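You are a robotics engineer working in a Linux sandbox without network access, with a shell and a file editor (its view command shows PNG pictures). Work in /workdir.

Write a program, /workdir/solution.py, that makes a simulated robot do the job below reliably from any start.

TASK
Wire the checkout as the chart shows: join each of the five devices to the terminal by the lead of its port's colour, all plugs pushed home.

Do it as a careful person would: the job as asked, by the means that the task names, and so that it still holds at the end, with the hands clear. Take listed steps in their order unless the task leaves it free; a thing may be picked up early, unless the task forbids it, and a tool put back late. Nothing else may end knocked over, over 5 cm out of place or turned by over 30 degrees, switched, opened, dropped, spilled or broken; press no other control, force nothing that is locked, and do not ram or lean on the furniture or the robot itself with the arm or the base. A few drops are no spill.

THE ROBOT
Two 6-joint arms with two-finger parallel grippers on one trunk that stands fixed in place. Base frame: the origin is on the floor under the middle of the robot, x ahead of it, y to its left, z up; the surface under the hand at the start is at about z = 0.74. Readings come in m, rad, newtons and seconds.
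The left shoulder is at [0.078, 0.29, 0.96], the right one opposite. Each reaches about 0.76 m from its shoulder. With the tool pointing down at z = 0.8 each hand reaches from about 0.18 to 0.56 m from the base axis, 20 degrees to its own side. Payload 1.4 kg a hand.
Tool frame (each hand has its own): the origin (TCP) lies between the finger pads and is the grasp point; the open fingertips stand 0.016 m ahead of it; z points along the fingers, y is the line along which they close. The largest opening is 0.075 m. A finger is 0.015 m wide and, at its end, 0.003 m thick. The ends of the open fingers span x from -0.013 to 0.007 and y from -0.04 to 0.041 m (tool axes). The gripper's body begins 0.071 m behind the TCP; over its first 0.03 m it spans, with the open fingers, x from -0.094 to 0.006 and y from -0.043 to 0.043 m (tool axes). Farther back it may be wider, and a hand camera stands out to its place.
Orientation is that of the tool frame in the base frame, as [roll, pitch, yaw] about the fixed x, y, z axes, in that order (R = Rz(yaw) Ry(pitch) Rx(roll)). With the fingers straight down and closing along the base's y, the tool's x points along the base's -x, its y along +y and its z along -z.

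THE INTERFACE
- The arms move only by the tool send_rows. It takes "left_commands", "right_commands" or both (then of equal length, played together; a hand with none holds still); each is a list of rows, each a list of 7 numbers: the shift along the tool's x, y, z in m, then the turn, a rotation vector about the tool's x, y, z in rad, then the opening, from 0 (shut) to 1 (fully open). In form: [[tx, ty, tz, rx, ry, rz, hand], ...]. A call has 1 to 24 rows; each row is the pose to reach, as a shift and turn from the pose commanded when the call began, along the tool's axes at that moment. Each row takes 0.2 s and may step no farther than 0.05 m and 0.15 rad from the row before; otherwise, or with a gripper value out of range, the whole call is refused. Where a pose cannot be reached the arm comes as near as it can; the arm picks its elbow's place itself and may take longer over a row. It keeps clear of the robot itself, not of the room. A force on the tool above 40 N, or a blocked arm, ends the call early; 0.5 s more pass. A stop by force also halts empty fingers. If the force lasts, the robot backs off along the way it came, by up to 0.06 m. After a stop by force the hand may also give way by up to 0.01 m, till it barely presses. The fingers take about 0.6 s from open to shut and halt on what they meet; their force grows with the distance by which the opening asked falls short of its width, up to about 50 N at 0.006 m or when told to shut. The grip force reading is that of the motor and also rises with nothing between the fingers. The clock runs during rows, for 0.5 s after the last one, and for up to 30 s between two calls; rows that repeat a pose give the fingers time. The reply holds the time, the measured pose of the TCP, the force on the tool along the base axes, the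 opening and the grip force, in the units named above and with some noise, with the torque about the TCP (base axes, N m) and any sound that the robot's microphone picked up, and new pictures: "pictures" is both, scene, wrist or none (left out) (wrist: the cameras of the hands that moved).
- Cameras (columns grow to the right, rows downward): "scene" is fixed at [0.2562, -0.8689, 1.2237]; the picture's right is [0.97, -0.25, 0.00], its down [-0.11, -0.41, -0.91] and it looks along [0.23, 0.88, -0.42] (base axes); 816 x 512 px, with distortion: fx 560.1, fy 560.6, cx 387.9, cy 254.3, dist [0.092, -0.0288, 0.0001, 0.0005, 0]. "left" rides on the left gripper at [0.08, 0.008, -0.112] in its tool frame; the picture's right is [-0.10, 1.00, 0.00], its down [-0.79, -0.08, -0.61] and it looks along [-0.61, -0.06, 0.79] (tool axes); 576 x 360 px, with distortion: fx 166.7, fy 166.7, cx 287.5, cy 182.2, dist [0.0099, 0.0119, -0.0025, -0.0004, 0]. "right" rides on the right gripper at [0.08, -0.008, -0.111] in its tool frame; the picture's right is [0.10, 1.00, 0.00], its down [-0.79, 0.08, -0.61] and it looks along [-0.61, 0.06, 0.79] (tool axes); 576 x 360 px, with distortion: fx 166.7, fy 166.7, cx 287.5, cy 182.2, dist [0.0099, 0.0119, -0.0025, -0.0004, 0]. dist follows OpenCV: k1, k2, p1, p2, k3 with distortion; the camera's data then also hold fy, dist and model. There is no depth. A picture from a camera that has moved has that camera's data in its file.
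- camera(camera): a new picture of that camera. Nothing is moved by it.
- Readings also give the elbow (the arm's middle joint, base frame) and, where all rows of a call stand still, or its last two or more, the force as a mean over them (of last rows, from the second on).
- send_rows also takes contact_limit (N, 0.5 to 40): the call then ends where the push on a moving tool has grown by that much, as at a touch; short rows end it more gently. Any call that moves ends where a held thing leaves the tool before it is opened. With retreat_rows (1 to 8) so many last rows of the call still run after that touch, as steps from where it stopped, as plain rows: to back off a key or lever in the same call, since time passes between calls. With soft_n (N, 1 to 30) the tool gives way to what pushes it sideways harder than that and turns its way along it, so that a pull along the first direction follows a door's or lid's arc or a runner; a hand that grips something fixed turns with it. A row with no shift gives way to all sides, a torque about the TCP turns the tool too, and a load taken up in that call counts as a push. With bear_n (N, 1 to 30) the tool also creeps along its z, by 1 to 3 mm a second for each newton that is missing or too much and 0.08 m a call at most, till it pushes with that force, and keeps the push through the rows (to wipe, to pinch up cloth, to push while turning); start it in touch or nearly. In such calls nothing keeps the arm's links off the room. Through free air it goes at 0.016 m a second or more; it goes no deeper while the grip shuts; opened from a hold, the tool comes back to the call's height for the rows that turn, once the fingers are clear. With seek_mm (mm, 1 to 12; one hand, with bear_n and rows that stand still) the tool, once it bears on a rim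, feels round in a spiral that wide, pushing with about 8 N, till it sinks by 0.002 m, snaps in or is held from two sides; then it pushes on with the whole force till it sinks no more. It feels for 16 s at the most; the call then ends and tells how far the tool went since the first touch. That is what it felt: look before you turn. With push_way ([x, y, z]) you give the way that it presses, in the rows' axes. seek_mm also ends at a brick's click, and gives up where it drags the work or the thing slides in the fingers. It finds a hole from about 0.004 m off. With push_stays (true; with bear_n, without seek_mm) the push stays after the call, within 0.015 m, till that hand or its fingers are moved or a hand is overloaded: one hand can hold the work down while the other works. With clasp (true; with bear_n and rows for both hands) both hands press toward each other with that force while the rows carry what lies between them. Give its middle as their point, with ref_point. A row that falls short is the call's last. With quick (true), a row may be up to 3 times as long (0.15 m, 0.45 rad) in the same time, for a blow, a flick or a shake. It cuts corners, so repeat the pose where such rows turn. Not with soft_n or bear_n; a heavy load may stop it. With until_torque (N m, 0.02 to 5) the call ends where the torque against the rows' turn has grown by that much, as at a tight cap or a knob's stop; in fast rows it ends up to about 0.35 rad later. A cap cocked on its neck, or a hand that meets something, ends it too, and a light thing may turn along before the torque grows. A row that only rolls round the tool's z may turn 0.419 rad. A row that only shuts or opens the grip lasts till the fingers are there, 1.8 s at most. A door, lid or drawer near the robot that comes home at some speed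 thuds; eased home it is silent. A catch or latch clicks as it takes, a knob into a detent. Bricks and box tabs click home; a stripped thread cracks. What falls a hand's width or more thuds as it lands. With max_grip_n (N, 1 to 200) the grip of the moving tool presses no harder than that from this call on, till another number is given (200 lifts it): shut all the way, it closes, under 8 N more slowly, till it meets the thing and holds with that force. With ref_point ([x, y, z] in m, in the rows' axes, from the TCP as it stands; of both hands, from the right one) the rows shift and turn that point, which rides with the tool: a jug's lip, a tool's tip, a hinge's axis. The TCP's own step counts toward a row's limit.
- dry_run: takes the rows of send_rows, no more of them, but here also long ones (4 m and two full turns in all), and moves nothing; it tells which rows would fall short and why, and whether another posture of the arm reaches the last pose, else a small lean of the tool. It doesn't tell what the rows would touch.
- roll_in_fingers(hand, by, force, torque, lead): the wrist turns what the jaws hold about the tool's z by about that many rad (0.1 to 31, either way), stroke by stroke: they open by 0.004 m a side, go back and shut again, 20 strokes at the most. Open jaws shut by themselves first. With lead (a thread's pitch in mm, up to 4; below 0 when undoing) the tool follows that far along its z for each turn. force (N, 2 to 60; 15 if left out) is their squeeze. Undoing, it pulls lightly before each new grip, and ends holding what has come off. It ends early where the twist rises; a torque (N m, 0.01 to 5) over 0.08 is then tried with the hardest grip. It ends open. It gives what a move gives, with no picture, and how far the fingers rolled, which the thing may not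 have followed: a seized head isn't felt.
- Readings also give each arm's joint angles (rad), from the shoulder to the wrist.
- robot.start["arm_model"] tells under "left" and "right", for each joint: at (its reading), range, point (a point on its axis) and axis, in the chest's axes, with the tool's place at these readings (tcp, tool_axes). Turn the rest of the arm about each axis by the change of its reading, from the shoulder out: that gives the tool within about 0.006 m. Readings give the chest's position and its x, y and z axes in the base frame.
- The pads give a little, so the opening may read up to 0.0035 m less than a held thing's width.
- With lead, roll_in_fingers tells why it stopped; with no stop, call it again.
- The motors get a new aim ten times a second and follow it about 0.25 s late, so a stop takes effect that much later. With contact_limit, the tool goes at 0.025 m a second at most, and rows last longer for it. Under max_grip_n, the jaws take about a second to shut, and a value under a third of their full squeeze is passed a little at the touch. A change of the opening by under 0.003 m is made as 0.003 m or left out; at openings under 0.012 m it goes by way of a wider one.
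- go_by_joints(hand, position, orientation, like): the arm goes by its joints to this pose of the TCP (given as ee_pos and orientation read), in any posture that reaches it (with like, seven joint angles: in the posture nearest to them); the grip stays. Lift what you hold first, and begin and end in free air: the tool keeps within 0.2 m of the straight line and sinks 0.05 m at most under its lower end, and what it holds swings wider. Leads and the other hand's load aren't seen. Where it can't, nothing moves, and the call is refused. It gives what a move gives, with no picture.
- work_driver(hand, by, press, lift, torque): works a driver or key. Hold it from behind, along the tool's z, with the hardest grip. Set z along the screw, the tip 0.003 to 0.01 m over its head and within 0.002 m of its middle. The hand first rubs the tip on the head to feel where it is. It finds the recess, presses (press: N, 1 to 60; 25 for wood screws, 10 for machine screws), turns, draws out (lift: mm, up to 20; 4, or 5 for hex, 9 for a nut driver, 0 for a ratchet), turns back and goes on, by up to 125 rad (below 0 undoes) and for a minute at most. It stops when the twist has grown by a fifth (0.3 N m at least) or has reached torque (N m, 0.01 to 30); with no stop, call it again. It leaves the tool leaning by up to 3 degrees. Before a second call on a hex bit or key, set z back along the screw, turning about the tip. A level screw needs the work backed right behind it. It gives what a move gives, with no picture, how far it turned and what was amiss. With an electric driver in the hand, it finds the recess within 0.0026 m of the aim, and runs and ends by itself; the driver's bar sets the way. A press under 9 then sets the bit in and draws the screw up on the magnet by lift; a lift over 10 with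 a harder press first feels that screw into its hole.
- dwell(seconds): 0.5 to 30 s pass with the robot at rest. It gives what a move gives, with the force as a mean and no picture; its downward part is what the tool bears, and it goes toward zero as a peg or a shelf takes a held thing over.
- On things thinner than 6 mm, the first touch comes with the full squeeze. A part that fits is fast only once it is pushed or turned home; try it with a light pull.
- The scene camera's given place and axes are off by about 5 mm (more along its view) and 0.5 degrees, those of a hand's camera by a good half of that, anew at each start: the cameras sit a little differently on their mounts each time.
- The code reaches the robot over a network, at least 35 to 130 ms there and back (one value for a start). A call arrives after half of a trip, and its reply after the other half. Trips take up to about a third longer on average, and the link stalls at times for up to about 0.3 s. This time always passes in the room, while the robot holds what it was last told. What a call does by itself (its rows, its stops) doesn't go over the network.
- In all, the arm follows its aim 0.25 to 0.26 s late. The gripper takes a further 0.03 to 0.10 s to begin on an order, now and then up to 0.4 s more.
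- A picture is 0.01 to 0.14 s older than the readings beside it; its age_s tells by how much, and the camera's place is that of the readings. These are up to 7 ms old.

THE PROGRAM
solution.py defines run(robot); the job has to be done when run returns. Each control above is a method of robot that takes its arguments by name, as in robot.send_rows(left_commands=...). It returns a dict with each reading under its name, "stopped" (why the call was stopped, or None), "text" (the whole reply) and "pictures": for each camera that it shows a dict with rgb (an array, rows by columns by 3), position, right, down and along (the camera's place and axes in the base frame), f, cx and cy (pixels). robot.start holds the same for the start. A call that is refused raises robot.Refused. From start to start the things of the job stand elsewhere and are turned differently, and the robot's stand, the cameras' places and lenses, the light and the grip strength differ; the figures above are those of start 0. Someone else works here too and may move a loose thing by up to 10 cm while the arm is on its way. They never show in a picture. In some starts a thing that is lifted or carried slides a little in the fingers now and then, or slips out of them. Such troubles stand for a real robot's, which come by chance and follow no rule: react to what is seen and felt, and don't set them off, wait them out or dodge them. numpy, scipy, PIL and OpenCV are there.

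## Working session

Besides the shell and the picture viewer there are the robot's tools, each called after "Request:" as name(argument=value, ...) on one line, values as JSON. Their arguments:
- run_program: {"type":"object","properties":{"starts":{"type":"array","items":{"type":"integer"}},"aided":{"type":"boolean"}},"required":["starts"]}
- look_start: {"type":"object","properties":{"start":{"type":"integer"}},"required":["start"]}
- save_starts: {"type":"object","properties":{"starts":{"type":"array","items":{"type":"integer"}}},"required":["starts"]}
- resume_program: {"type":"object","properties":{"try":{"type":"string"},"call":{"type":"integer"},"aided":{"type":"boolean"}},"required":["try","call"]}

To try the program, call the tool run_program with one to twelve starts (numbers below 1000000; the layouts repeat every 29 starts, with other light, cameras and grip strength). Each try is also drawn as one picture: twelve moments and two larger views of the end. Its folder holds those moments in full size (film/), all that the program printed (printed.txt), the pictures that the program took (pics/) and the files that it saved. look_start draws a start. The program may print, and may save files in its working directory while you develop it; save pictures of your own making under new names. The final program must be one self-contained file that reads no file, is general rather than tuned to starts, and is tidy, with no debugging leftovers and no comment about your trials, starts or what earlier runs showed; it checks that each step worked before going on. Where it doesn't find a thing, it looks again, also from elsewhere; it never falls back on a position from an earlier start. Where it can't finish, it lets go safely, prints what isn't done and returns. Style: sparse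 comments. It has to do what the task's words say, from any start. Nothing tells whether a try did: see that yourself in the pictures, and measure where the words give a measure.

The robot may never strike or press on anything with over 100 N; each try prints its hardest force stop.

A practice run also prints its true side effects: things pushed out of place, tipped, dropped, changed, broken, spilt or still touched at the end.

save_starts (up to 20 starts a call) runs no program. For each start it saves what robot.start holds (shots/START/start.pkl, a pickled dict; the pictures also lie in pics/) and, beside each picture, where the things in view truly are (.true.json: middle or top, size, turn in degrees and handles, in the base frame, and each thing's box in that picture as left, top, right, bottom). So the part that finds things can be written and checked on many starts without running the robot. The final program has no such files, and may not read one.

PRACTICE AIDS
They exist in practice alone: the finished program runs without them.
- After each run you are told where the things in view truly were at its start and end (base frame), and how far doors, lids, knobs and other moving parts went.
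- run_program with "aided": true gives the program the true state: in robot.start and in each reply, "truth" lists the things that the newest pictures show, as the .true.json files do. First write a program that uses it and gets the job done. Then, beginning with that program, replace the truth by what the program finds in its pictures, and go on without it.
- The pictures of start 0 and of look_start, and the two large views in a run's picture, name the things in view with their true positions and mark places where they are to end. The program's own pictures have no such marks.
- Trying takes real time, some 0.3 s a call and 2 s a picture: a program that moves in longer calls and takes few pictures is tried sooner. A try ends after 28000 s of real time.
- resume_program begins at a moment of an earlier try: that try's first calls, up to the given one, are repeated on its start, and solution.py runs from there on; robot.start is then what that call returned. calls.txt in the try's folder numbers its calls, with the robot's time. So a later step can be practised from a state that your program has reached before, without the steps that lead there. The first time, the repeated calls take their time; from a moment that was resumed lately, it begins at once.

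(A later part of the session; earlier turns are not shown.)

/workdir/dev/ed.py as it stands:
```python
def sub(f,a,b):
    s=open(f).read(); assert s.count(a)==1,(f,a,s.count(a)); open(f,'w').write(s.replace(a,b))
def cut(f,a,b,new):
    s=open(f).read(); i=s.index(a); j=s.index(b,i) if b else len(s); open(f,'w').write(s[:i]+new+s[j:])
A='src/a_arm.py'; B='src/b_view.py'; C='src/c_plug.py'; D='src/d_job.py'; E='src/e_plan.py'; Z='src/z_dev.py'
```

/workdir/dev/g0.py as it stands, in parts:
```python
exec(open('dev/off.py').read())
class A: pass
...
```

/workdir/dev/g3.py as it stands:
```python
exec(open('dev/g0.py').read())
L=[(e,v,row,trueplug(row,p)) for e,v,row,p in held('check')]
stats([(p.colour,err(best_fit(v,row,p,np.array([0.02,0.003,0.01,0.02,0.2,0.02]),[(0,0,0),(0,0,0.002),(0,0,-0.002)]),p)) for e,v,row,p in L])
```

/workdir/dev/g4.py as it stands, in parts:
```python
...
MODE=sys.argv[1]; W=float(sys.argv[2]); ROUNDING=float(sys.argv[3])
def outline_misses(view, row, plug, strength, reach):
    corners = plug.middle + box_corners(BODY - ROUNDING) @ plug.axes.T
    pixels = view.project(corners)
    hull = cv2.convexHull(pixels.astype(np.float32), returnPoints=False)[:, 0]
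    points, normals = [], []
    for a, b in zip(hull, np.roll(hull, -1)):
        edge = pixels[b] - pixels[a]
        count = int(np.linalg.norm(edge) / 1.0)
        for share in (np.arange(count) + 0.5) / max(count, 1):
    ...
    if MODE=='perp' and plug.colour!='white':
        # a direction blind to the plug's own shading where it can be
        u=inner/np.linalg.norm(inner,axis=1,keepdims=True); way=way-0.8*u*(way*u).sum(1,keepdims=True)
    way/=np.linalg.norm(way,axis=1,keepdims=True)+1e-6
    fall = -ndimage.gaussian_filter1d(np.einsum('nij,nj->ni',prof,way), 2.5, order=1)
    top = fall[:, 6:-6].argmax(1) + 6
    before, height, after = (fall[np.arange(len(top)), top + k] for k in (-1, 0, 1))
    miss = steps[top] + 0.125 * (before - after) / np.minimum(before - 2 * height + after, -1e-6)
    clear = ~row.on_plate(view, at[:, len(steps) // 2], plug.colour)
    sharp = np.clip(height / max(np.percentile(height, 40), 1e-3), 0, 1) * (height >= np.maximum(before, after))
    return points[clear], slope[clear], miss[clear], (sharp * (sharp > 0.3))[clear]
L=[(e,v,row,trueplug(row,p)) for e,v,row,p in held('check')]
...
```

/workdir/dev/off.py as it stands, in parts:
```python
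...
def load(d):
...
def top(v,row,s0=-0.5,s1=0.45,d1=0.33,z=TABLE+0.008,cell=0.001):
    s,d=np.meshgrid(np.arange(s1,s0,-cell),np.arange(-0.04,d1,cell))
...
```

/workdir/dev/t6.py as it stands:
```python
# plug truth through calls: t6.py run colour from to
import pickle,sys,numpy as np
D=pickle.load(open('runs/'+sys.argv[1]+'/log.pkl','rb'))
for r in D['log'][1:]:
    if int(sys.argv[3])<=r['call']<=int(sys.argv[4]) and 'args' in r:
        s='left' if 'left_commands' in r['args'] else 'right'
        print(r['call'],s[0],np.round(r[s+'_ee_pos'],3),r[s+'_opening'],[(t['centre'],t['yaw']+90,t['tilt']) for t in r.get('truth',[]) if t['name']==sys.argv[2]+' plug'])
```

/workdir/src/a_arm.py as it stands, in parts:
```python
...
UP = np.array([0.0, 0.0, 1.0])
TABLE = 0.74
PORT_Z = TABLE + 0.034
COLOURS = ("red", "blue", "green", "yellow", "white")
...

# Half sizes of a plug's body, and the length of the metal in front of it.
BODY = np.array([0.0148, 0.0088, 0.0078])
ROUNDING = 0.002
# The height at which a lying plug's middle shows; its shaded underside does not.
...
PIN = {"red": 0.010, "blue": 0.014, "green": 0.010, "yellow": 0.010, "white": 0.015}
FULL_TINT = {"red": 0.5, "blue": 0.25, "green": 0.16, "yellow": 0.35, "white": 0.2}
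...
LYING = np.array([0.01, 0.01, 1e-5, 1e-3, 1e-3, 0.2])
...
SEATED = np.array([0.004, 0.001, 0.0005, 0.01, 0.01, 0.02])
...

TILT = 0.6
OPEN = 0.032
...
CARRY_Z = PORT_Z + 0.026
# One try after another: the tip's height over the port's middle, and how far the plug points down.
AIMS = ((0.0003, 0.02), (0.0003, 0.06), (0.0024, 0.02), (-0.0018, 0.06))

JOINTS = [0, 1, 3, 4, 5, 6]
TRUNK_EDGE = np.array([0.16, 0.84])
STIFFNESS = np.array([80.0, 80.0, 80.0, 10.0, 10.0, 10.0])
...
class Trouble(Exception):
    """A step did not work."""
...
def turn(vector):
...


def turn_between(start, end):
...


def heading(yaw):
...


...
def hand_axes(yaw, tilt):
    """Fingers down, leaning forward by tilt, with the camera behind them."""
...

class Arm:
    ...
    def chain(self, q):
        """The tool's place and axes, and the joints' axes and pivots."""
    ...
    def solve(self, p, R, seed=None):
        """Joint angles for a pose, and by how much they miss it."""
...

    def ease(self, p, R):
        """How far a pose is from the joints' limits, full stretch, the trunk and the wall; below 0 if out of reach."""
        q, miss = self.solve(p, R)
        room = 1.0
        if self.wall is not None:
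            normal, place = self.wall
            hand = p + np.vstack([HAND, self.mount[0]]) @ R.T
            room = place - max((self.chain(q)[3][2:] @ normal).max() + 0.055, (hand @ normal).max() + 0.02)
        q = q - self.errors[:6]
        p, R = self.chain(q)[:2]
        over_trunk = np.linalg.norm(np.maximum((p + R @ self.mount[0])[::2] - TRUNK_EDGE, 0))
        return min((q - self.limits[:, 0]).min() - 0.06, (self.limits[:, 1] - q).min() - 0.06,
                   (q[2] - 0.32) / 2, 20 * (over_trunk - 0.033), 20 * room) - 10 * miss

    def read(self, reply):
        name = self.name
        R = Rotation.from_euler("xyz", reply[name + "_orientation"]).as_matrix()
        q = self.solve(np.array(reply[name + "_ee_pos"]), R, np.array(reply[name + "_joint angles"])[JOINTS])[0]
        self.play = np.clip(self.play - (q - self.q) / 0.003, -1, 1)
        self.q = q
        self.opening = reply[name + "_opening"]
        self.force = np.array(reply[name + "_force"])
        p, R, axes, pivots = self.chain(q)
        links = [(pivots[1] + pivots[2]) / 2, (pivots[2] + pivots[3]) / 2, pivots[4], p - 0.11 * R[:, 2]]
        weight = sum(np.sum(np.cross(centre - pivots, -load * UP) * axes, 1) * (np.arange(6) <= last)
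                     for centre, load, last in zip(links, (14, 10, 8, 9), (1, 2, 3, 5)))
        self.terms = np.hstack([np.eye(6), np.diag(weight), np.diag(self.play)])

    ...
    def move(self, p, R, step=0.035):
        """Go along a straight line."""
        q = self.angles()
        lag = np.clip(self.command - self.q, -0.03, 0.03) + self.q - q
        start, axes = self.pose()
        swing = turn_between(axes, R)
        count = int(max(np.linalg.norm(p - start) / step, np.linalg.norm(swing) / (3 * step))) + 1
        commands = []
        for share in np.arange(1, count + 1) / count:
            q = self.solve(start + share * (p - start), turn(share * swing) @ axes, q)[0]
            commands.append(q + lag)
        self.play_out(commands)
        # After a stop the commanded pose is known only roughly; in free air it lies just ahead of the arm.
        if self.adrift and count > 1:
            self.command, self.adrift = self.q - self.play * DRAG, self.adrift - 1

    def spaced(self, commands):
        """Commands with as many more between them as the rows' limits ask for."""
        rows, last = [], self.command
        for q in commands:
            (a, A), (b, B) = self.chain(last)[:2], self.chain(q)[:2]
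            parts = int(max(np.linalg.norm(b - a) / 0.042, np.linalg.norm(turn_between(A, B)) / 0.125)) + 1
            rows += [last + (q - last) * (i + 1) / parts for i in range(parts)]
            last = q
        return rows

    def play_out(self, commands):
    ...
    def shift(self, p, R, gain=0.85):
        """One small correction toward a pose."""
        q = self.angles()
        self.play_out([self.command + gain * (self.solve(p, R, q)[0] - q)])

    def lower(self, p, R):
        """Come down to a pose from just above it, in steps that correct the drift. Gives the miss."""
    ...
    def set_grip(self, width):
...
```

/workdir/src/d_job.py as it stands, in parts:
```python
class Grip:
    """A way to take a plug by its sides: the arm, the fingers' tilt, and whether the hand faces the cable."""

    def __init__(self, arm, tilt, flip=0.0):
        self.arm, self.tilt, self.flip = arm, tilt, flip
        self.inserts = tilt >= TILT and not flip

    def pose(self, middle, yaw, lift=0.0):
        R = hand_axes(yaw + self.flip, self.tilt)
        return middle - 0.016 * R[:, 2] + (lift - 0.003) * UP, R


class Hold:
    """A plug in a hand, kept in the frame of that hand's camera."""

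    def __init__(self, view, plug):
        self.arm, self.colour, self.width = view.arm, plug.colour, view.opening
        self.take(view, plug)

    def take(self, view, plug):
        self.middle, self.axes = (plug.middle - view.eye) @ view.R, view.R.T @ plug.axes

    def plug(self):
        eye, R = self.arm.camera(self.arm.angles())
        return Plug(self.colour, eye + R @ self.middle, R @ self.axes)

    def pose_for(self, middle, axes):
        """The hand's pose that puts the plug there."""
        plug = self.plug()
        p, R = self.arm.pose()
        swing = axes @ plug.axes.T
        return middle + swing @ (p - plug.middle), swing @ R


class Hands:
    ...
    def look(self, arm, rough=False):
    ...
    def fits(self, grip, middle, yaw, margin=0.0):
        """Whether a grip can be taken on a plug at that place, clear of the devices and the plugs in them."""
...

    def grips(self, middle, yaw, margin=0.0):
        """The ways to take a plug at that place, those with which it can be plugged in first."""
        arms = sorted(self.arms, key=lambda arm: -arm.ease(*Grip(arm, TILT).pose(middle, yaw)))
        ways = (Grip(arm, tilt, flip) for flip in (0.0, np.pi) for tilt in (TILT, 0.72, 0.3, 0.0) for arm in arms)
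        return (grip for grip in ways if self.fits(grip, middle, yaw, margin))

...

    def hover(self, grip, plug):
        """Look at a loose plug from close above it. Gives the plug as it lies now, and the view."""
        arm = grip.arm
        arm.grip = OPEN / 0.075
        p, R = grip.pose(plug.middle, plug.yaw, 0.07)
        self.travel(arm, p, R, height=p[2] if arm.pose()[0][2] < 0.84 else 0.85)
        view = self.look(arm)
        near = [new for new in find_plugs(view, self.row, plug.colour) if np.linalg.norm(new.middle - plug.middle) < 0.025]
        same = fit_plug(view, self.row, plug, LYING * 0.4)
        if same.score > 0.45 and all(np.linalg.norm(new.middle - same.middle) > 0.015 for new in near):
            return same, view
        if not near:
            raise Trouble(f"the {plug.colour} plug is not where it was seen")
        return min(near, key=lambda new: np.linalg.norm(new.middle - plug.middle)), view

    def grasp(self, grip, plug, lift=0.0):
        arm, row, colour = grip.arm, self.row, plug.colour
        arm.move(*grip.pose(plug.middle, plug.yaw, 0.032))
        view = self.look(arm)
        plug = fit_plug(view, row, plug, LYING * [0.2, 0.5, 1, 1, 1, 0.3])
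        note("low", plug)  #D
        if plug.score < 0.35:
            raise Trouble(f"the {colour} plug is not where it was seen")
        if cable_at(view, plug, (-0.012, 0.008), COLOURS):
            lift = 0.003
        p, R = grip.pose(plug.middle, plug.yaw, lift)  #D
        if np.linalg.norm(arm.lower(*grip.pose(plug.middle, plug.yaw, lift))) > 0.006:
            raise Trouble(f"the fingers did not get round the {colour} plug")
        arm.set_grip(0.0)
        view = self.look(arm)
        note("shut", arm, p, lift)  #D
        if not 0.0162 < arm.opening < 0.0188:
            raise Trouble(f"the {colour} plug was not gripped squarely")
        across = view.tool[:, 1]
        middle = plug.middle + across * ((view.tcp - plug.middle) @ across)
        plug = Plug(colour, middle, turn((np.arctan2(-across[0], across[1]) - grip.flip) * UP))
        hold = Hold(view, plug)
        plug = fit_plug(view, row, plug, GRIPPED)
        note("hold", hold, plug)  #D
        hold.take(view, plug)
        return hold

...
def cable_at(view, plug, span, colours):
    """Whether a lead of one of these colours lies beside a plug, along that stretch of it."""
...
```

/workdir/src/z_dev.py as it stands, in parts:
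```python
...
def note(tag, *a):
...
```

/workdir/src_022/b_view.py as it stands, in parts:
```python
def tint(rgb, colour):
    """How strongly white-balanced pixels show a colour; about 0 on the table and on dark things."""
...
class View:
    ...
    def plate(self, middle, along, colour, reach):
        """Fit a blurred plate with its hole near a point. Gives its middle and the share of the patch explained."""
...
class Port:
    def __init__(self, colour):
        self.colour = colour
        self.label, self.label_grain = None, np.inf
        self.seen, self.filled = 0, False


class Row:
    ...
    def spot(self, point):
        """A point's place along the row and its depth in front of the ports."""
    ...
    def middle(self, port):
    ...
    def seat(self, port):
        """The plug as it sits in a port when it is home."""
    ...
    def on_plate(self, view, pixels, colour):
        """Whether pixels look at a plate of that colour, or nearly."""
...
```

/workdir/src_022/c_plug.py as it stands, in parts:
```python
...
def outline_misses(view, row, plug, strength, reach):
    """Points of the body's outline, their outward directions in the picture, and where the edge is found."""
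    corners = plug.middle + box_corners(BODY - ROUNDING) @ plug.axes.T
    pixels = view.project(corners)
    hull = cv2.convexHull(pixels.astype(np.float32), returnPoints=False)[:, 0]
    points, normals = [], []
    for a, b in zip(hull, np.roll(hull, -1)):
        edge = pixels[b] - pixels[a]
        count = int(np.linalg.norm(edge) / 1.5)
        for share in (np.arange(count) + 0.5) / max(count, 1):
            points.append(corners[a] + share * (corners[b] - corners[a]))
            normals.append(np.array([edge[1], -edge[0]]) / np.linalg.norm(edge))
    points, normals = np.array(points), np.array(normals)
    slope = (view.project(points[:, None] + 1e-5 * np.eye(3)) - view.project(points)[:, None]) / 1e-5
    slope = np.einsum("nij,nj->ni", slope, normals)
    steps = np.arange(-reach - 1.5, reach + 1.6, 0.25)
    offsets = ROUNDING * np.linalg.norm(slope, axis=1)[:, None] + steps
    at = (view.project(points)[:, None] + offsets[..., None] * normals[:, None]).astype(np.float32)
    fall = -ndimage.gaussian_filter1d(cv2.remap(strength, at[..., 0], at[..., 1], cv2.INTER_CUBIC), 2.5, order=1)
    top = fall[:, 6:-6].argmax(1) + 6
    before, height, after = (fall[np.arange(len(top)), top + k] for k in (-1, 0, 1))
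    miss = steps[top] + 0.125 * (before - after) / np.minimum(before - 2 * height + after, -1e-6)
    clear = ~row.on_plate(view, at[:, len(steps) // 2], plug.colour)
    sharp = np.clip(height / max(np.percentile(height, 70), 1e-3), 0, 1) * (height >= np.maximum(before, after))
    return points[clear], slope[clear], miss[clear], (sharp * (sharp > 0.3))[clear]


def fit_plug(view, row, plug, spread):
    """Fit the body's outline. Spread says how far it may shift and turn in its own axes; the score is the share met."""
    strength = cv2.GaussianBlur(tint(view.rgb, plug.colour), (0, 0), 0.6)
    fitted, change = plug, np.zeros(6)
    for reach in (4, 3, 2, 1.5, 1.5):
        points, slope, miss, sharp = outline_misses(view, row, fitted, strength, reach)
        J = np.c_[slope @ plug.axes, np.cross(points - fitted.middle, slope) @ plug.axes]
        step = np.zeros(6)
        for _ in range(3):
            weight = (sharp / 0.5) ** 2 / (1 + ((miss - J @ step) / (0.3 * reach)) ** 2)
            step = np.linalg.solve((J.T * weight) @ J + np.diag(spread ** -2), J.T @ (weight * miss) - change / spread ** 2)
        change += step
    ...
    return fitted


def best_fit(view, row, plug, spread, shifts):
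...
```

View /workdir/tmp/a.png

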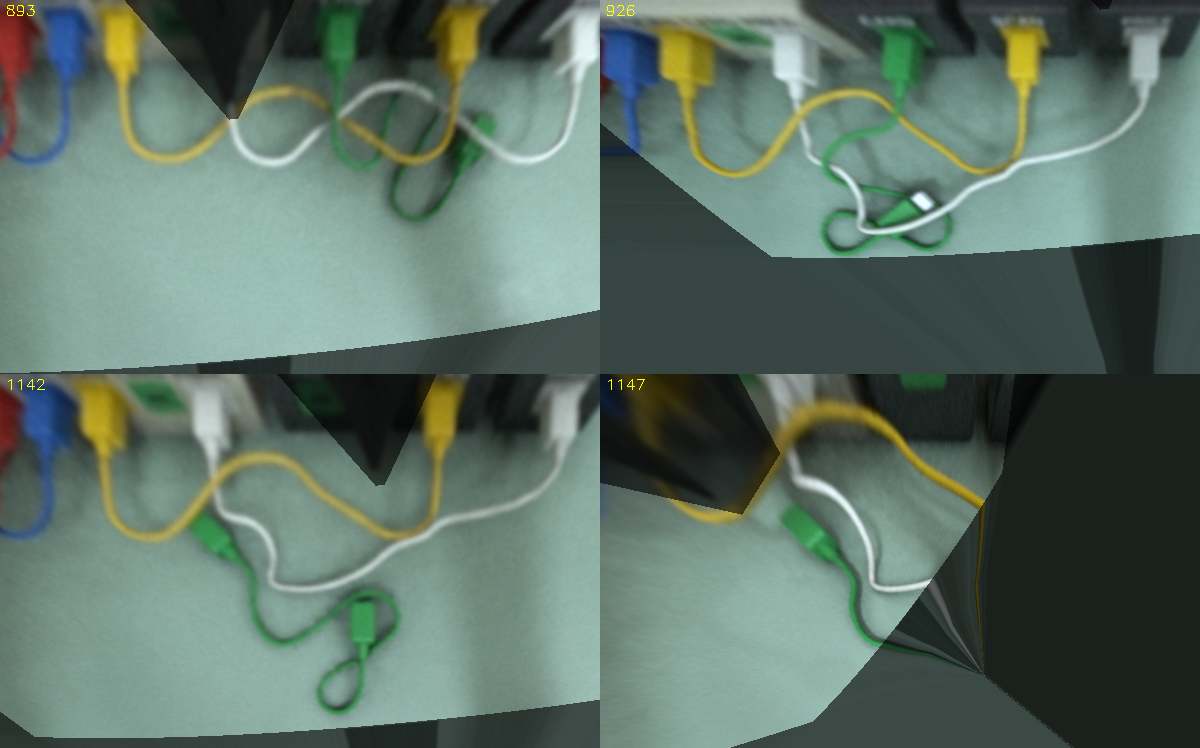

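```bash
cd /workdir; awk '$1>=470 && $1<=519' runs/024_start13/notes.txt | grep -E "plugs" | cut -c1-120; python3 dev/t6.py 024_start13 green 492 519 | awk 'NR%4==0' | cut -c1-150; python3 - <<'E'
exec(open('dev/off.py').read())
ims=[]
for k,cs in ((13,(509,511)),(9,(828,830))):
  row=load(f'runs/024_start{k}')
  for c in cs:
    v=row.by[min(row.by,key=lambda k:abs(k-c))]; im,f=top(v,row,-0.35,0.1,0.26,cell=0.00085); cv2.putText(im,str(v.call),(5,15),0,0.5,(0,255,255)); ims.append(im)
cv2.imwrite('tmp/a.png',np.vstack([np.hstack(ims[:2]),np.hstack(ims[2:])]))
E
```

```text
511 plugs r: b: g: y: w:
513 plugs r: b: g: y: w:
515 plugs r: b: g:(-63 161 25) y: w:
517 plugs r: b: g:(-63 161 25) y: w:
519 plugs r: b: g:(-62 161 25) y: w:
495 r [ 0.46  -0.178  0.81 ] 0.0171 [([0.365, -0.055, 0.748], 65.0, 90), ([0.464, -0.176, 0.804], 0.0, 94)]
499 r [ 0.392 -0.185  0.784] 0.0171 [([0.364, -0.063, 0.748], 25.0, 90), ([0.396, -0.185, 0.777], -1.0, 89)]
503 r [ 0.387 -0.188  0.759] 0.0171 [([0.364, -0.063, 0.748], 25.0, 90), ([0.391, -0.186, 0.751], 0.0, 87)]
507 r [ 0.389 -0.188  0.828] 0.0271 [([0.364, -0.063, 0.748], 25.0, 90), ([0.393, -0.185, 0.748], 2.0, 90)]
511 l [0.361 0.232 0.883] 0.0 [([0.364, -0.063, 0.748], 25.0, 90), ([0.393, -0.185, 0.748], 2.0, 90)]
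515 l [0.399 0.147 0.877] 0.0 [([0.364, -0.063, 0.748], 25.0, 90), ([0.393, -0.185, 0.748], 2.0, 90)]
519 l [0.333 0.18  0.88 ] 0.0 [([0.364, -0.063, 0.748], 25.0, 90), ([0.393, -0.185, 0.748], 2.0, 90)]
```

View /workdir/tmp/a.png

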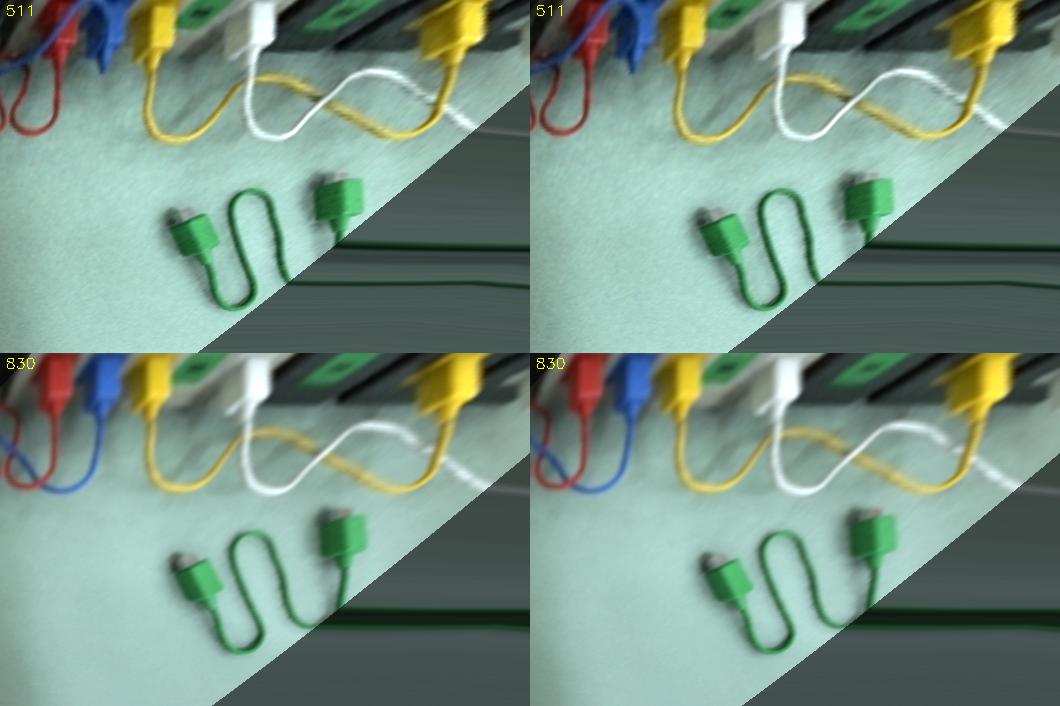

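```bash
cd /workdir; rm -rf src_024; cp -r src src_024; cat > tmp/e.py <<'E'
exec(open('dev/ed.py').read())
# --- arm
cut(A,'TILT = 0.6','CARRY_Z','''# Grips: the fingers' tilt, and how far behind the plug's middle they hold it to keep clear of the device.
PLUGGING = ((0.6, 0.0), (0.72, 0.0), (0.45, 0.006), (0.28, 0.014))
STEEP = ((0.3, 0.0), (0.0, 0.0))
OPEN = 0.032
HAND = np.array([(x, y * side, z) for side in (-1, 1) for x, y, z in (
    (-0.011, 0.019, 0.016), (0.005, 0.019, 0.016), (-0.027, 0.022, -0.01), (-0.047, 0.025, -0.032),
    (-0.094, 0.043, -0.06))])
HEEL = np.array([-0.035, 0.0, -0.05])
DEVICE_TOP = TABLE + 0.085
''')
cut(A,'# One try after another','JOINTS = ','\n')
sub(A,'TRUNK_EDGE = np.array([0.16, 0.84])','TRUNK_CORNER = np.array([0.16, 0.44, 0.84])')
cut(A,'        q, miss = self.solve(p, R)\n        room','    def read(','''        if np.linalg.norm(p - 0.2 * R[:, 2] - self.shoulder) > 0.6:
            return -1.0
        q, miss = self.solve(p, R)
        gaps = []
        if self.wall is not None:
            normal, place = self.wall
            hand = p + np.vstack([HAND, self.mount[0]]) @ R.T
            gaps = [place - (self.chain(q)[3][2:] @ normal).max() - 0.055, place - (hand @ normal).max() - 0.02]
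        q = q - self.errors[:6]
        p, R = self.chain(q)[:2]
        for part, trunk, shoulder in ((self.mount[0], 0.033, 0.1), (HEEL, 0.07, 0.18)):
            point = p + R @ part
            gaps += [np.linalg.norm(np.maximum(np.abs(point) - TRUNK_CORNER, 0)) - trunk,
                     np.linalg.norm((point - self.shoulder)[:2]) - shoulder]
        return min((q - self.limits[:, 0]).min() - 0.06, (self.limits[:, 1] - q).min() - 0.06,
                   (q[2] - 0.6) / 2, 20 * min(gaps)) - 10 * miss

''')
sub(A,'''            parts = int(max(np.linalg.norm(b - a) / 0.042, np.linalg.norm(turn_between(A, B)) / 0.125)) + 1
''','''            parts = 1 + int(max(np.linalg.norm(b - a) / 0.042, np.linalg.norm(turn_between(A, B)) / 0.125,
                                np.abs(q - last).max() / 0.25))
''')
sub(A,'''        for share in np.arange(1, count + 1) / count:
            q = self.solve(start + share * (p - start), turn(share * swing) @ axes, q)[0]
''','''        for share in np.arange(1, count + 1) / count:
            q = self.nearby(start + share * (p - start), turn(share * swing) @ axes, q)
''')
sub(A,'''    def ease(self''','''    def nearby(self, p, R, seed):
        """Joint angles for a pose close to the given ones, or as near to it as a bent elbow gets."""
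        q, miss = self.solve(p, R, seed)
        if miss > 0.01 or q[2] < 0.4 or np.abs(q - seed).max() > 0.9:
            raise Trouble(f"the {self.name} arm cannot reach that far")
        return q

    def ease(self''')
sub(A,'Joint angles for a pose close to the given ones, or as near to it as a bent elbow gets.','Joint angles for a pose, close to the given ones.')
sub(A,'self.play_out([self.command + gain * (self.solve(p, R, q)[0] - q)])','self.play_out([self.command + gain * (self.nearby(p, R, q) - q)])')
# --- outline
sub(C,'def outline_misses(view, row, plug, strength, reach):','def outline_misses(view, row, plug, smooth, reach):')
sub(C,'count = int(np.linalg.norm(edge) / 1.5)','count = int(np.linalg.norm(edge) / 1.2)')
sub(C,'''    fall = -ndimage.gaussian_filter1d(cv2.remap(strength, at[..., 0], at[..., 1], cv2.INTER_CUBIC), 2.5, order=1)
''','''    across, middle = cv2.remap(smooth, at[..., 0], at[..., 1], cv2.INTER_CUBIC), len(steps) // 2
    inside = across[:, middle - 12:middle - 7].mean(1)
    contrast = inside - across[:, middle + 8:middle + 13].mean(1)
    if plug.colour != "white":
        contrast -= 0.8 * contrast.mean(1, keepdims=True)
    contrast /= np.linalg.norm(contrast, axis=1, keepdims=True) + 1e-6
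    fall = -ndimage.gaussian_filter1d(np.einsum("nij,nj->ni", across, contrast), 2.5, order=1)
''')
sub(C,'''    clear = ~row.on_plate(view, at[:, len(steps) // 2], plug.colour)
    sharp = np.clip(height / max(np.percentile(height, 70), 1e-3), 0, 1) * (height >= np.maximum(before, after))
''','''    clear = ~row.on_plate(view, at[:, middle], plug.colour)
    sharp = np.clip(height / max(np.percentile(height, 50), 1.0), 0, 1) * (height >= np.maximum(before, after))
    sharp *= tint(inside, plug.colour) > 0.2 * FULL_TINT[plug.colour] * (inside.max(1) + 25)
''')
sub(C,'strength = cv2.GaussianBlur(tint(view.rgb, plug.colour), (0, 0), 0.6)','smooth = cv2.GaussianBlur(view.rgb, (0, 0), 0.5)')
sub(C,'outline_misses(view, row, fitted, strength, reach)','outline_misses(view, row, fitted, smooth, reach)')
E
python3 tmp/e.py; python3 dev/g3.py; cat > dev/g6.py <<'E'
# seat fits over all inspections
exec(open('dev/off.py').read())
import re,os
out=[]
for d in sorted(glob.glob('runs/'+sys.argv[1])):
    f=d+'/notes.txt' if os.path.exists(d+'/notes.txt') else d+'/printed.txt'
    L=[l.split() for l in open(f) if re.match(r'\d+ seat ',l)]
    if not L: continue
    row=load(d); by={r.get('call'):r for r in row.log[1:]}
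    for l in L:
        v=row.by[int(l[0])]; port=min(row.ports,key=lambda p:abs(row.place(p)*1000-float(l[3]))); seat=row.seat(port)
        T=[t for t in by[int(l[0])].get('truth',[]) if t['name']==port.colour+' plug']
        t=min(T,key=lambda t:np.linalg.norm(t['centre']-seat.middle)) if T else None
        o=None if t is None else round(((0.524 if row.distance>0.5 else 0.474)-0.015+0.002*(port.colour in('blue','white'))-t['centre'][0])*1000)
        F=[best_fit(v,row,seat,SEATED,[(-out,0,0)]) for out in (0,0.005,0.01)]
        x=[(seat.middle-p.middle)@row.inward*1000 for p in F]; pl=v.plate(row.middle(port),row.along,port.colour,0.003)[1]
        out.append((o,x[0],F[0].score))
        if o is None or abs(o)>1 or abs(x[0])>2 or F[0].score<0.6 or max(p.score for p in F)>F[0].score+0.05 or pl>0.3: print(d[5:],l[0],port.colour,l[3],'true',o,' '.join('%.1f s%.2f'%(a,p.score) for a,p in zip(x,F)),'plate %.2f'%pl)
X=np.array([o for o in out if o[0] is not None and abs(o[0])<2]); print(len(X),np.percentile(X[:,1],[0,5,50,95,100]),np.percentile(X[:,2],[0,5,50]))
E
python3 dev/g6.py '02[1-4]_*'
```

```text
   red 29 med [ 0.16  0.52  0.92 -0.71  0.91] mad [0.81 0.43 0.5  1.47 0.05] p90 [2.9 0.5 1.7 2.4 0.1]
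  blue 25 med [-1.16  0.77  0.43 -0.45  0.87] mad [2.34 0.34 1.16 2.53 0.05] p90 [4.8 0.8 2.6 3.3 0.1]
 green 36 med [ 0.6   0.86  0.89 -0.23  0.89] mad [3.18 0.43 1.39 2.26 0.04] p90 [4.4 0.7 2.4 3.  0.1]
yellow 34 med [ 1.14  0.78  0.45 -0.9   0.91] mad [1.32 0.48 0.85 1.61 0.05] p90 [2.8 0.7 1.9 2.1 0.1]
 white 41 med [-3.38  0.66  1.15 -1.6   0.79] mad [3.06 0.4  1.84 1.69 0.08] p90 [4.5 0.7 2.2 2.5 0.1]
021_start0 589 blue 35.6 true 0 0.2 s0.54 0.3 s0.57 8.5 s0.47 plate 0.00
021_start4 497 green -36.3 true 0 -2.9 s0.32 7.5 s0.24 7.6 s0.24 plate 0.00
021_start4 497 yellow -0.2 true 0 -5.1 s0.25 4.4 s0.37 10.8 s0.35 plate 0.00
021_start4 501 blue 35.8 true 0 -0.1 s0.51 -0.0 s0.51 7.9 s0.38 plate 0.00
022_start1 653 red 73.3 true 0 0.3 s0.54 8.1 s0.44 9.1 s0.34 plate 0.00
022_start1 655 blue 246.8 true 0 -0.2 s0.50 -0.1 s0.50 7.6 s0.34 plate 0.00
022_start3 689 blue 244.7 true 0 -0.5 s0.50 -0.3 s0.53 9.4 s0.33 plate 0.00
022_start5 821 green -145.2 true 3 -3.5 s0.93 3.6 s0.80 10.6 s0.65 plate 0.00
022_start5 861 red 72.1 true 0 -0.4 s0.59 6.5 s0.43 8.8 s0.40 plate 0.00
022_start5 863 blue 245.7 true 0 -0.2 s0.49 7.0 s0.35 9.9 s0.32 plate 0.00
022_start6 217 white -70.4 true 143 -0.0 s0.23 5.0 s0.26 9.0 s0.17 plate 0.86
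022_start6 219 white -303.4 true 143 0.0 s0.00 5.0 s0.00 10.0 s0.00 plate 0.94
024_start10 610 red 169.3 true 0 -0.1 s0.75 0.1 s0.81 8.2 s0.62 plate 0.00
024_start10 612 blue 342.2 true 0 -0.7 s0.53 -0.5 s0.55 8.3 s0.36 plate 0.00
024_start11 611 blue 343.8 true 0 -0.4 s0.59 4.8 s0.41 8.2 s0.38 plate 0.00
024_start13 627 white -305.1 true 2 -3.9 s0.50 2.5 s0.38 10.9 s0.33 plate 0.00
024_start13 629 white -72.4 true 0 0.2 s0.54 6.8 s0.43 6.8 s0.43 plate 0.00
024_start13 631 green -36.3 true 0 2.0 s0.75 2.2 s0.75 8.5 s0.49 plate 0.00
024_start13 635 red 71.5 true 0 -0.3 s0.52 8.9 s0.36 9.1 s0.36 plate 0.00
024_start13 661 white -305.1 true 2 2.4 s0.41 2.7 s0.41 9.8 s0.36 plate 0.00
024_start13 663 white -72.3 true 0 0.1 s0.46 6.9 s0.41 7.2 s0.41 plate 0.00
024_start13 710 white -305.1 true 108 0.0 s0.00 5.0 s0.00 10.0 s0.00 plate 0.93
024_start13 712 white -72.4 true 0 0.7 s0.50 0.8 s0.50 9.0 s0.38 plate 0.00
024_start13 895 green -145.3 true 3 2.8 s0.44 3.0 s0.46 8.4 s0.34 plate 0.00
024_start13 895 white -72.4 true 0 0.8 s0.44 1.0 s0.49 6.3 s0.39 plate 0.00
024_start13 901 red 71.4 true 0 -0.3 s0.56 6.0 s0.40 8.1 s0.40 plate 0.14
024_start13 933 blue 36.0 true 1 0.1 s0.58 6.1 s0.47 10.1 s0.52 plate 0.00
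024_start14 583 green -32.8 true 0 1.5 s0.54 2.1 s0.55 2.5 s0.53 plate 0.00
024_start14 587 red 75.0 true 0 -0.3 s0.56 8.6 s0.41 8.6 s0.46 plate 0.00
024_start9 944 green -36.3 true 1 0.0 s0.00 5.0 s0.00 10.0 s0.00 plate 0.87
173 [-5.0554 -0.5477  0.0818  1.0151  2.0006] [0.     0.5086 0.8   ]
```

```bash
cd /workdir; python3 dev/t6.py 024_start13 white 575 630 | awk 'NR%5==0' | cut -c1-150; grep -l "left the\|leaves\|slip" runs/02*/calls.txt runs/02*/notes.txt runs/02*/printed.txt | head; cat runs/02*/notes.txt runs/02*/printed.txt | grep -E "STOPPED|heard" | sed -E 's/^[0-9]+ +//; s/row [0-9]+//; s/[0-9.]+/#/g' | sort | uniq -c | sort -rn | cut -c1-150
```

```text
579 r [ 0.448 -0.217  0.806] 0.0171 [([0.511, -0.072, 0.774], 1.0, 90), ([0.509, -0.302, 0.775], -10.0, 87)]
584 r [ 0.418 -0.256  0.85 ] 0.0271 [([0.511, -0.072, 0.774], 1.0, 90), ([0.509, -0.305, 0.774], 0.0, 90)]
589 r [ 0.383 -0.241  0.834] 0.0319 [([0.511, -0.072, 0.774], 1.0, 90), ([0.509, -0.305, 0.774], 0.0, 90)]
594 r [ 0.385 -0.241  0.774] 0.0319 [([0.511, -0.072, 0.774], 1.0, 90), ([0.509, -0.305, 0.774], 0.0, 90)]
599 r [ 0.386 -0.241  0.76 ] 0.0169 [([0.511, -0.072, 0.774], 1.0, 90), ([0.509, -0.305, 0.774], 0.0, 90)]
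604 r [ 0.459 -0.033  0.811] 0.0169 [([0.511, -0.072, 0.774], 1.0, 90), ([0.509, -0.305, 0.774], 0.0, 90)]
609 r [ 0.478 -0.04   0.786] 0.0169 [([0.511, -0.072, 0.774], 1.0, 90), ([0.509, -0.305, 0.774], 0.0, 90)]
614 r [ 0.492 -0.04   0.786] 0.0169 [([0.511, -0.072, 0.774], 1.0, 90), ([0.509, -0.305, 0.774], 0.0, 90)]
619 r [ 0.497 -0.04   0.786] 0.0169 [([0.511, -0.072, 0.774], 1.0, 90), ([0.509, -0.305, 0.774], 0.0, 90)]
624 r [ 0.497 -0.041  0.804] 0.027 [([0.511, -0.072, 0.774], 1.0, 90), ([0.509, -0.305, 0.774], 0.0, 90)]
629 r [ 0.494 -0.123  0.835] 0.0 [([0.511, -0.072, 0.774], 1.0, 90), ([0.509, -0.305, 0.774], 0.0, 90)]
    174 ['heard: snap']
     55 STOPPED stopped in  (right hand): the arm was blocked; the commanded pos
     13 ['heard: pop']
     10 STOPPED stopped in  (left hand): the arm was blocked; the commanded pose
      6 STOPPED stopped in  (left hand): the arm was blocked; the commanded pose 
      4 STOPPED stopped in  (right hand): the arm was blocked; the commanded pose
      1 STOPPED stopped in  (right hand): the force on the tool passed its limit
```

```bash
cd /workdir; cat > tmp/e.py <<'E'
exec(open('dev/ed.py').read())
sub(A,'BODY = np.array([0.0148','ROUND_PINS = ("red", "white")\nBODY = np.array([0.0148')
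sub(A,'''# Half sizes of a plug's body, and the length of the metal in front of it.
ROUND_PINS = ("red", "white")
''','''ROUND_PINS = ("red", "white")
# Half sizes of a plug's body, and the length of the metal in front of it.
''')
sub(B,'self.seen, self.filled = 0, False','self.seen, self.pushes, self.filled = 0, 0, False')
cut(D,'class Grip:','class Hold:','''class Grip:
    """A way to take a plug by its sides. With flip, the hand faces the cable."""

    def __init__(self, arm, tilt, back=0.0, flip=0.0):
        self.arm, self.tilt, self.back, self.flip = arm, tilt, back, flip

    def pose(self, middle, yaw, lift=0.0, roll=0.0):
        R = turn(roll * heading(yaw)) @ hand_axes(yaw + self.flip, self.tilt)
        return middle - self.back * heading(yaw) - 0.016 * R[:, 2] + (lift - 0.003) * UP, R


''')
sub(D,'''        self.take(view, plug)

''','''        self.roll = 0.0
        self.take(view, plug)

''')
sub(D,'''        """The hand's pose that puts the plug there."""''','''        """The hand's pose that puts the plug there, rolled about its pin if the reach asks for it."""''')
sub(D,'swing = axes @ plug.axes.T','swing = axes @ turn([self.roll, 0, 0]) @ plug.axes.T')
cut(D,'    def grips(','    def hover(','''    def grips(self, middle, yaw):
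        """The ways to take a plug at that place, the handiest first."""
        arms = sorted(self.arms, key=lambda arm: -arm.ease(*Grip(arm, 0.45).pose(middle, yaw)))
        ways = [Grip(arm, *way, flip) for flip, ways in ((0.0, PLUGGING[:2] + STEEP + PLUGGING[2:]), (np.pi, PLUGGING[:1] + STEEP))
                for way in ways for arm in arms]
        return sorted((grip for grip in ways if self.fits(grip, middle, yaw)), key=lambda grip: not self.fits(grip, middle, yaw, 0.06))

    def roll_for(self, grip, port):
        """The roll with which a grip can put a plug into a port, or None. Only round pins may be rolled."""
        if grip.flip or (grip.tilt, grip.back) not in PLUGGING:
            return None
        row = self.row
        place, depth = row.place(port), 0.032 + BODY[0] + PIN[port.colour]
        side = np.sign(row.spot(grip.arm.shoulder)[0] - place)
        for roll in (0.0, -0.25 * side, -0.45 * side) if port.colour in ROUND_PINS else (0.0,):
            if all(grip.arm.ease(*grip.pose(row.point(place, out, PORT_Z), row.yaw, 0.0, roll)) > 0.02
                   for out in (BODY[0], depth)):
                return roll
        return None

    def pluggers(self, port):
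        """The best grips that can put a plug into a port, with their rolls."""
        ways = [(grip, self.roll_for(grip, port)) for grip in (Grip(arm, *way) for way in PLUGGING for arm in self.arms)]
        ways = [(grip, roll) for grip, roll in ways if roll is not None]
        return sorted(ways, key=lambda way: (abs(way[1]), way[0].back))

''')
sub(D,'''    def grasp(self, grip, plug, lift=0.0):
        arm, row, colour = grip.arm, self.row, plug.colour
        arm.move(*grip.pose(plug.middle, plug.yaw, 0.032))
        view = self.look(arm)
        plug = fit_plug(view, row, plug, LYING * [0.2, 0.5, 1, 1, 1, 0.3])
        note("low", plug)  #D
        if plug.score < 0.35:
            raise Trouble(f"the {colour} plug is not where it was seen")
        if cable_at(view, plug, (-0.012, 0.008), COLOURS):
            lift = 0.003
        p, R = grip.pose(plug.middle, plug.yaw, lift)  #D
        if np.linalg.norm(arm.lower(*grip.pose(plug.middle, plug.yaw, lift))) > 0.006:
            raise Trouble(f"the fingers did not get round the {colour} plug")
        arm.set_grip(0.0)
        view = self.look(arm)
        note("shut", arm, p, lift)  #D
        if not 0.0162 < arm.opening < 0.0188:
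            raise Trouble(f"the {colour} plug was not gripped squarely")
        across''','''    def close_on(self, grip, plug, lift):
        """Lower the open fingers round a plug and shut them. Gives a view of it."""
        arm = grip.arm
        miss = arm.lower(*grip.pose(plug.middle, plug.yaw, lift, grip.roll))
        if np.linalg.norm(miss[:2]) > 0.005 or miss[2] + lift > 0.009:
            raise Trouble(f"the fingers did not get round the {plug.colour} plug")
        arm.set_grip(0.0)
        view = self.look(arm)
        note("shut", arm, grip.pose(plug.middle, plug.yaw, lift)[0], lift)  #D
        if not 0.016 < arm.opening < 0.0188:
            raise Trouble(f"the {plug.colour} plug was not gripped squarely")
        return view

    def grasp(self, grip, plug):
        arm, row, colour = grip.arm, self.row, plug.colour
        arm.move(*grip.pose(plug.middle, plug.yaw, 0.032))
        view = self.look(arm)
        plug = fit_plug(view, row, plug, LYING * [0.2, 0.5, 1, 1, 1, 0.3])
        note("low", plug)  #D
        if plug.score < 0.35:
            raise Trouble(f"the {colour} plug is not where it was seen")
        view = self.close_on(grip, plug, 0.003 * cable_at(view, plug, (-0.012, 0.008), COLOURS))
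        across''')
E
python3 tmp/e.py; grep -n "TILT\|serves\|inserts" src/*.py | cut -c1-120
```

```text
src/e_plan.py:105:        takers = [Grip(arm, tilt) for arm in self.arms for tilt in (TILT, 0.72)]
src/e_plan.py:106:        takers = [taker for taker in takers if port is None or self.serves(taker, port, 0.02)]
src/e_plan.py:155:                if self.serves(grip, port) and abs(wrap(plug.yaw - row.yaw)) < 2:
src/e_plan.py:199:        grip = next((grip for grip in self.grips(plug.middle, plug.yaw) if self.serves(grip, port)), N
```

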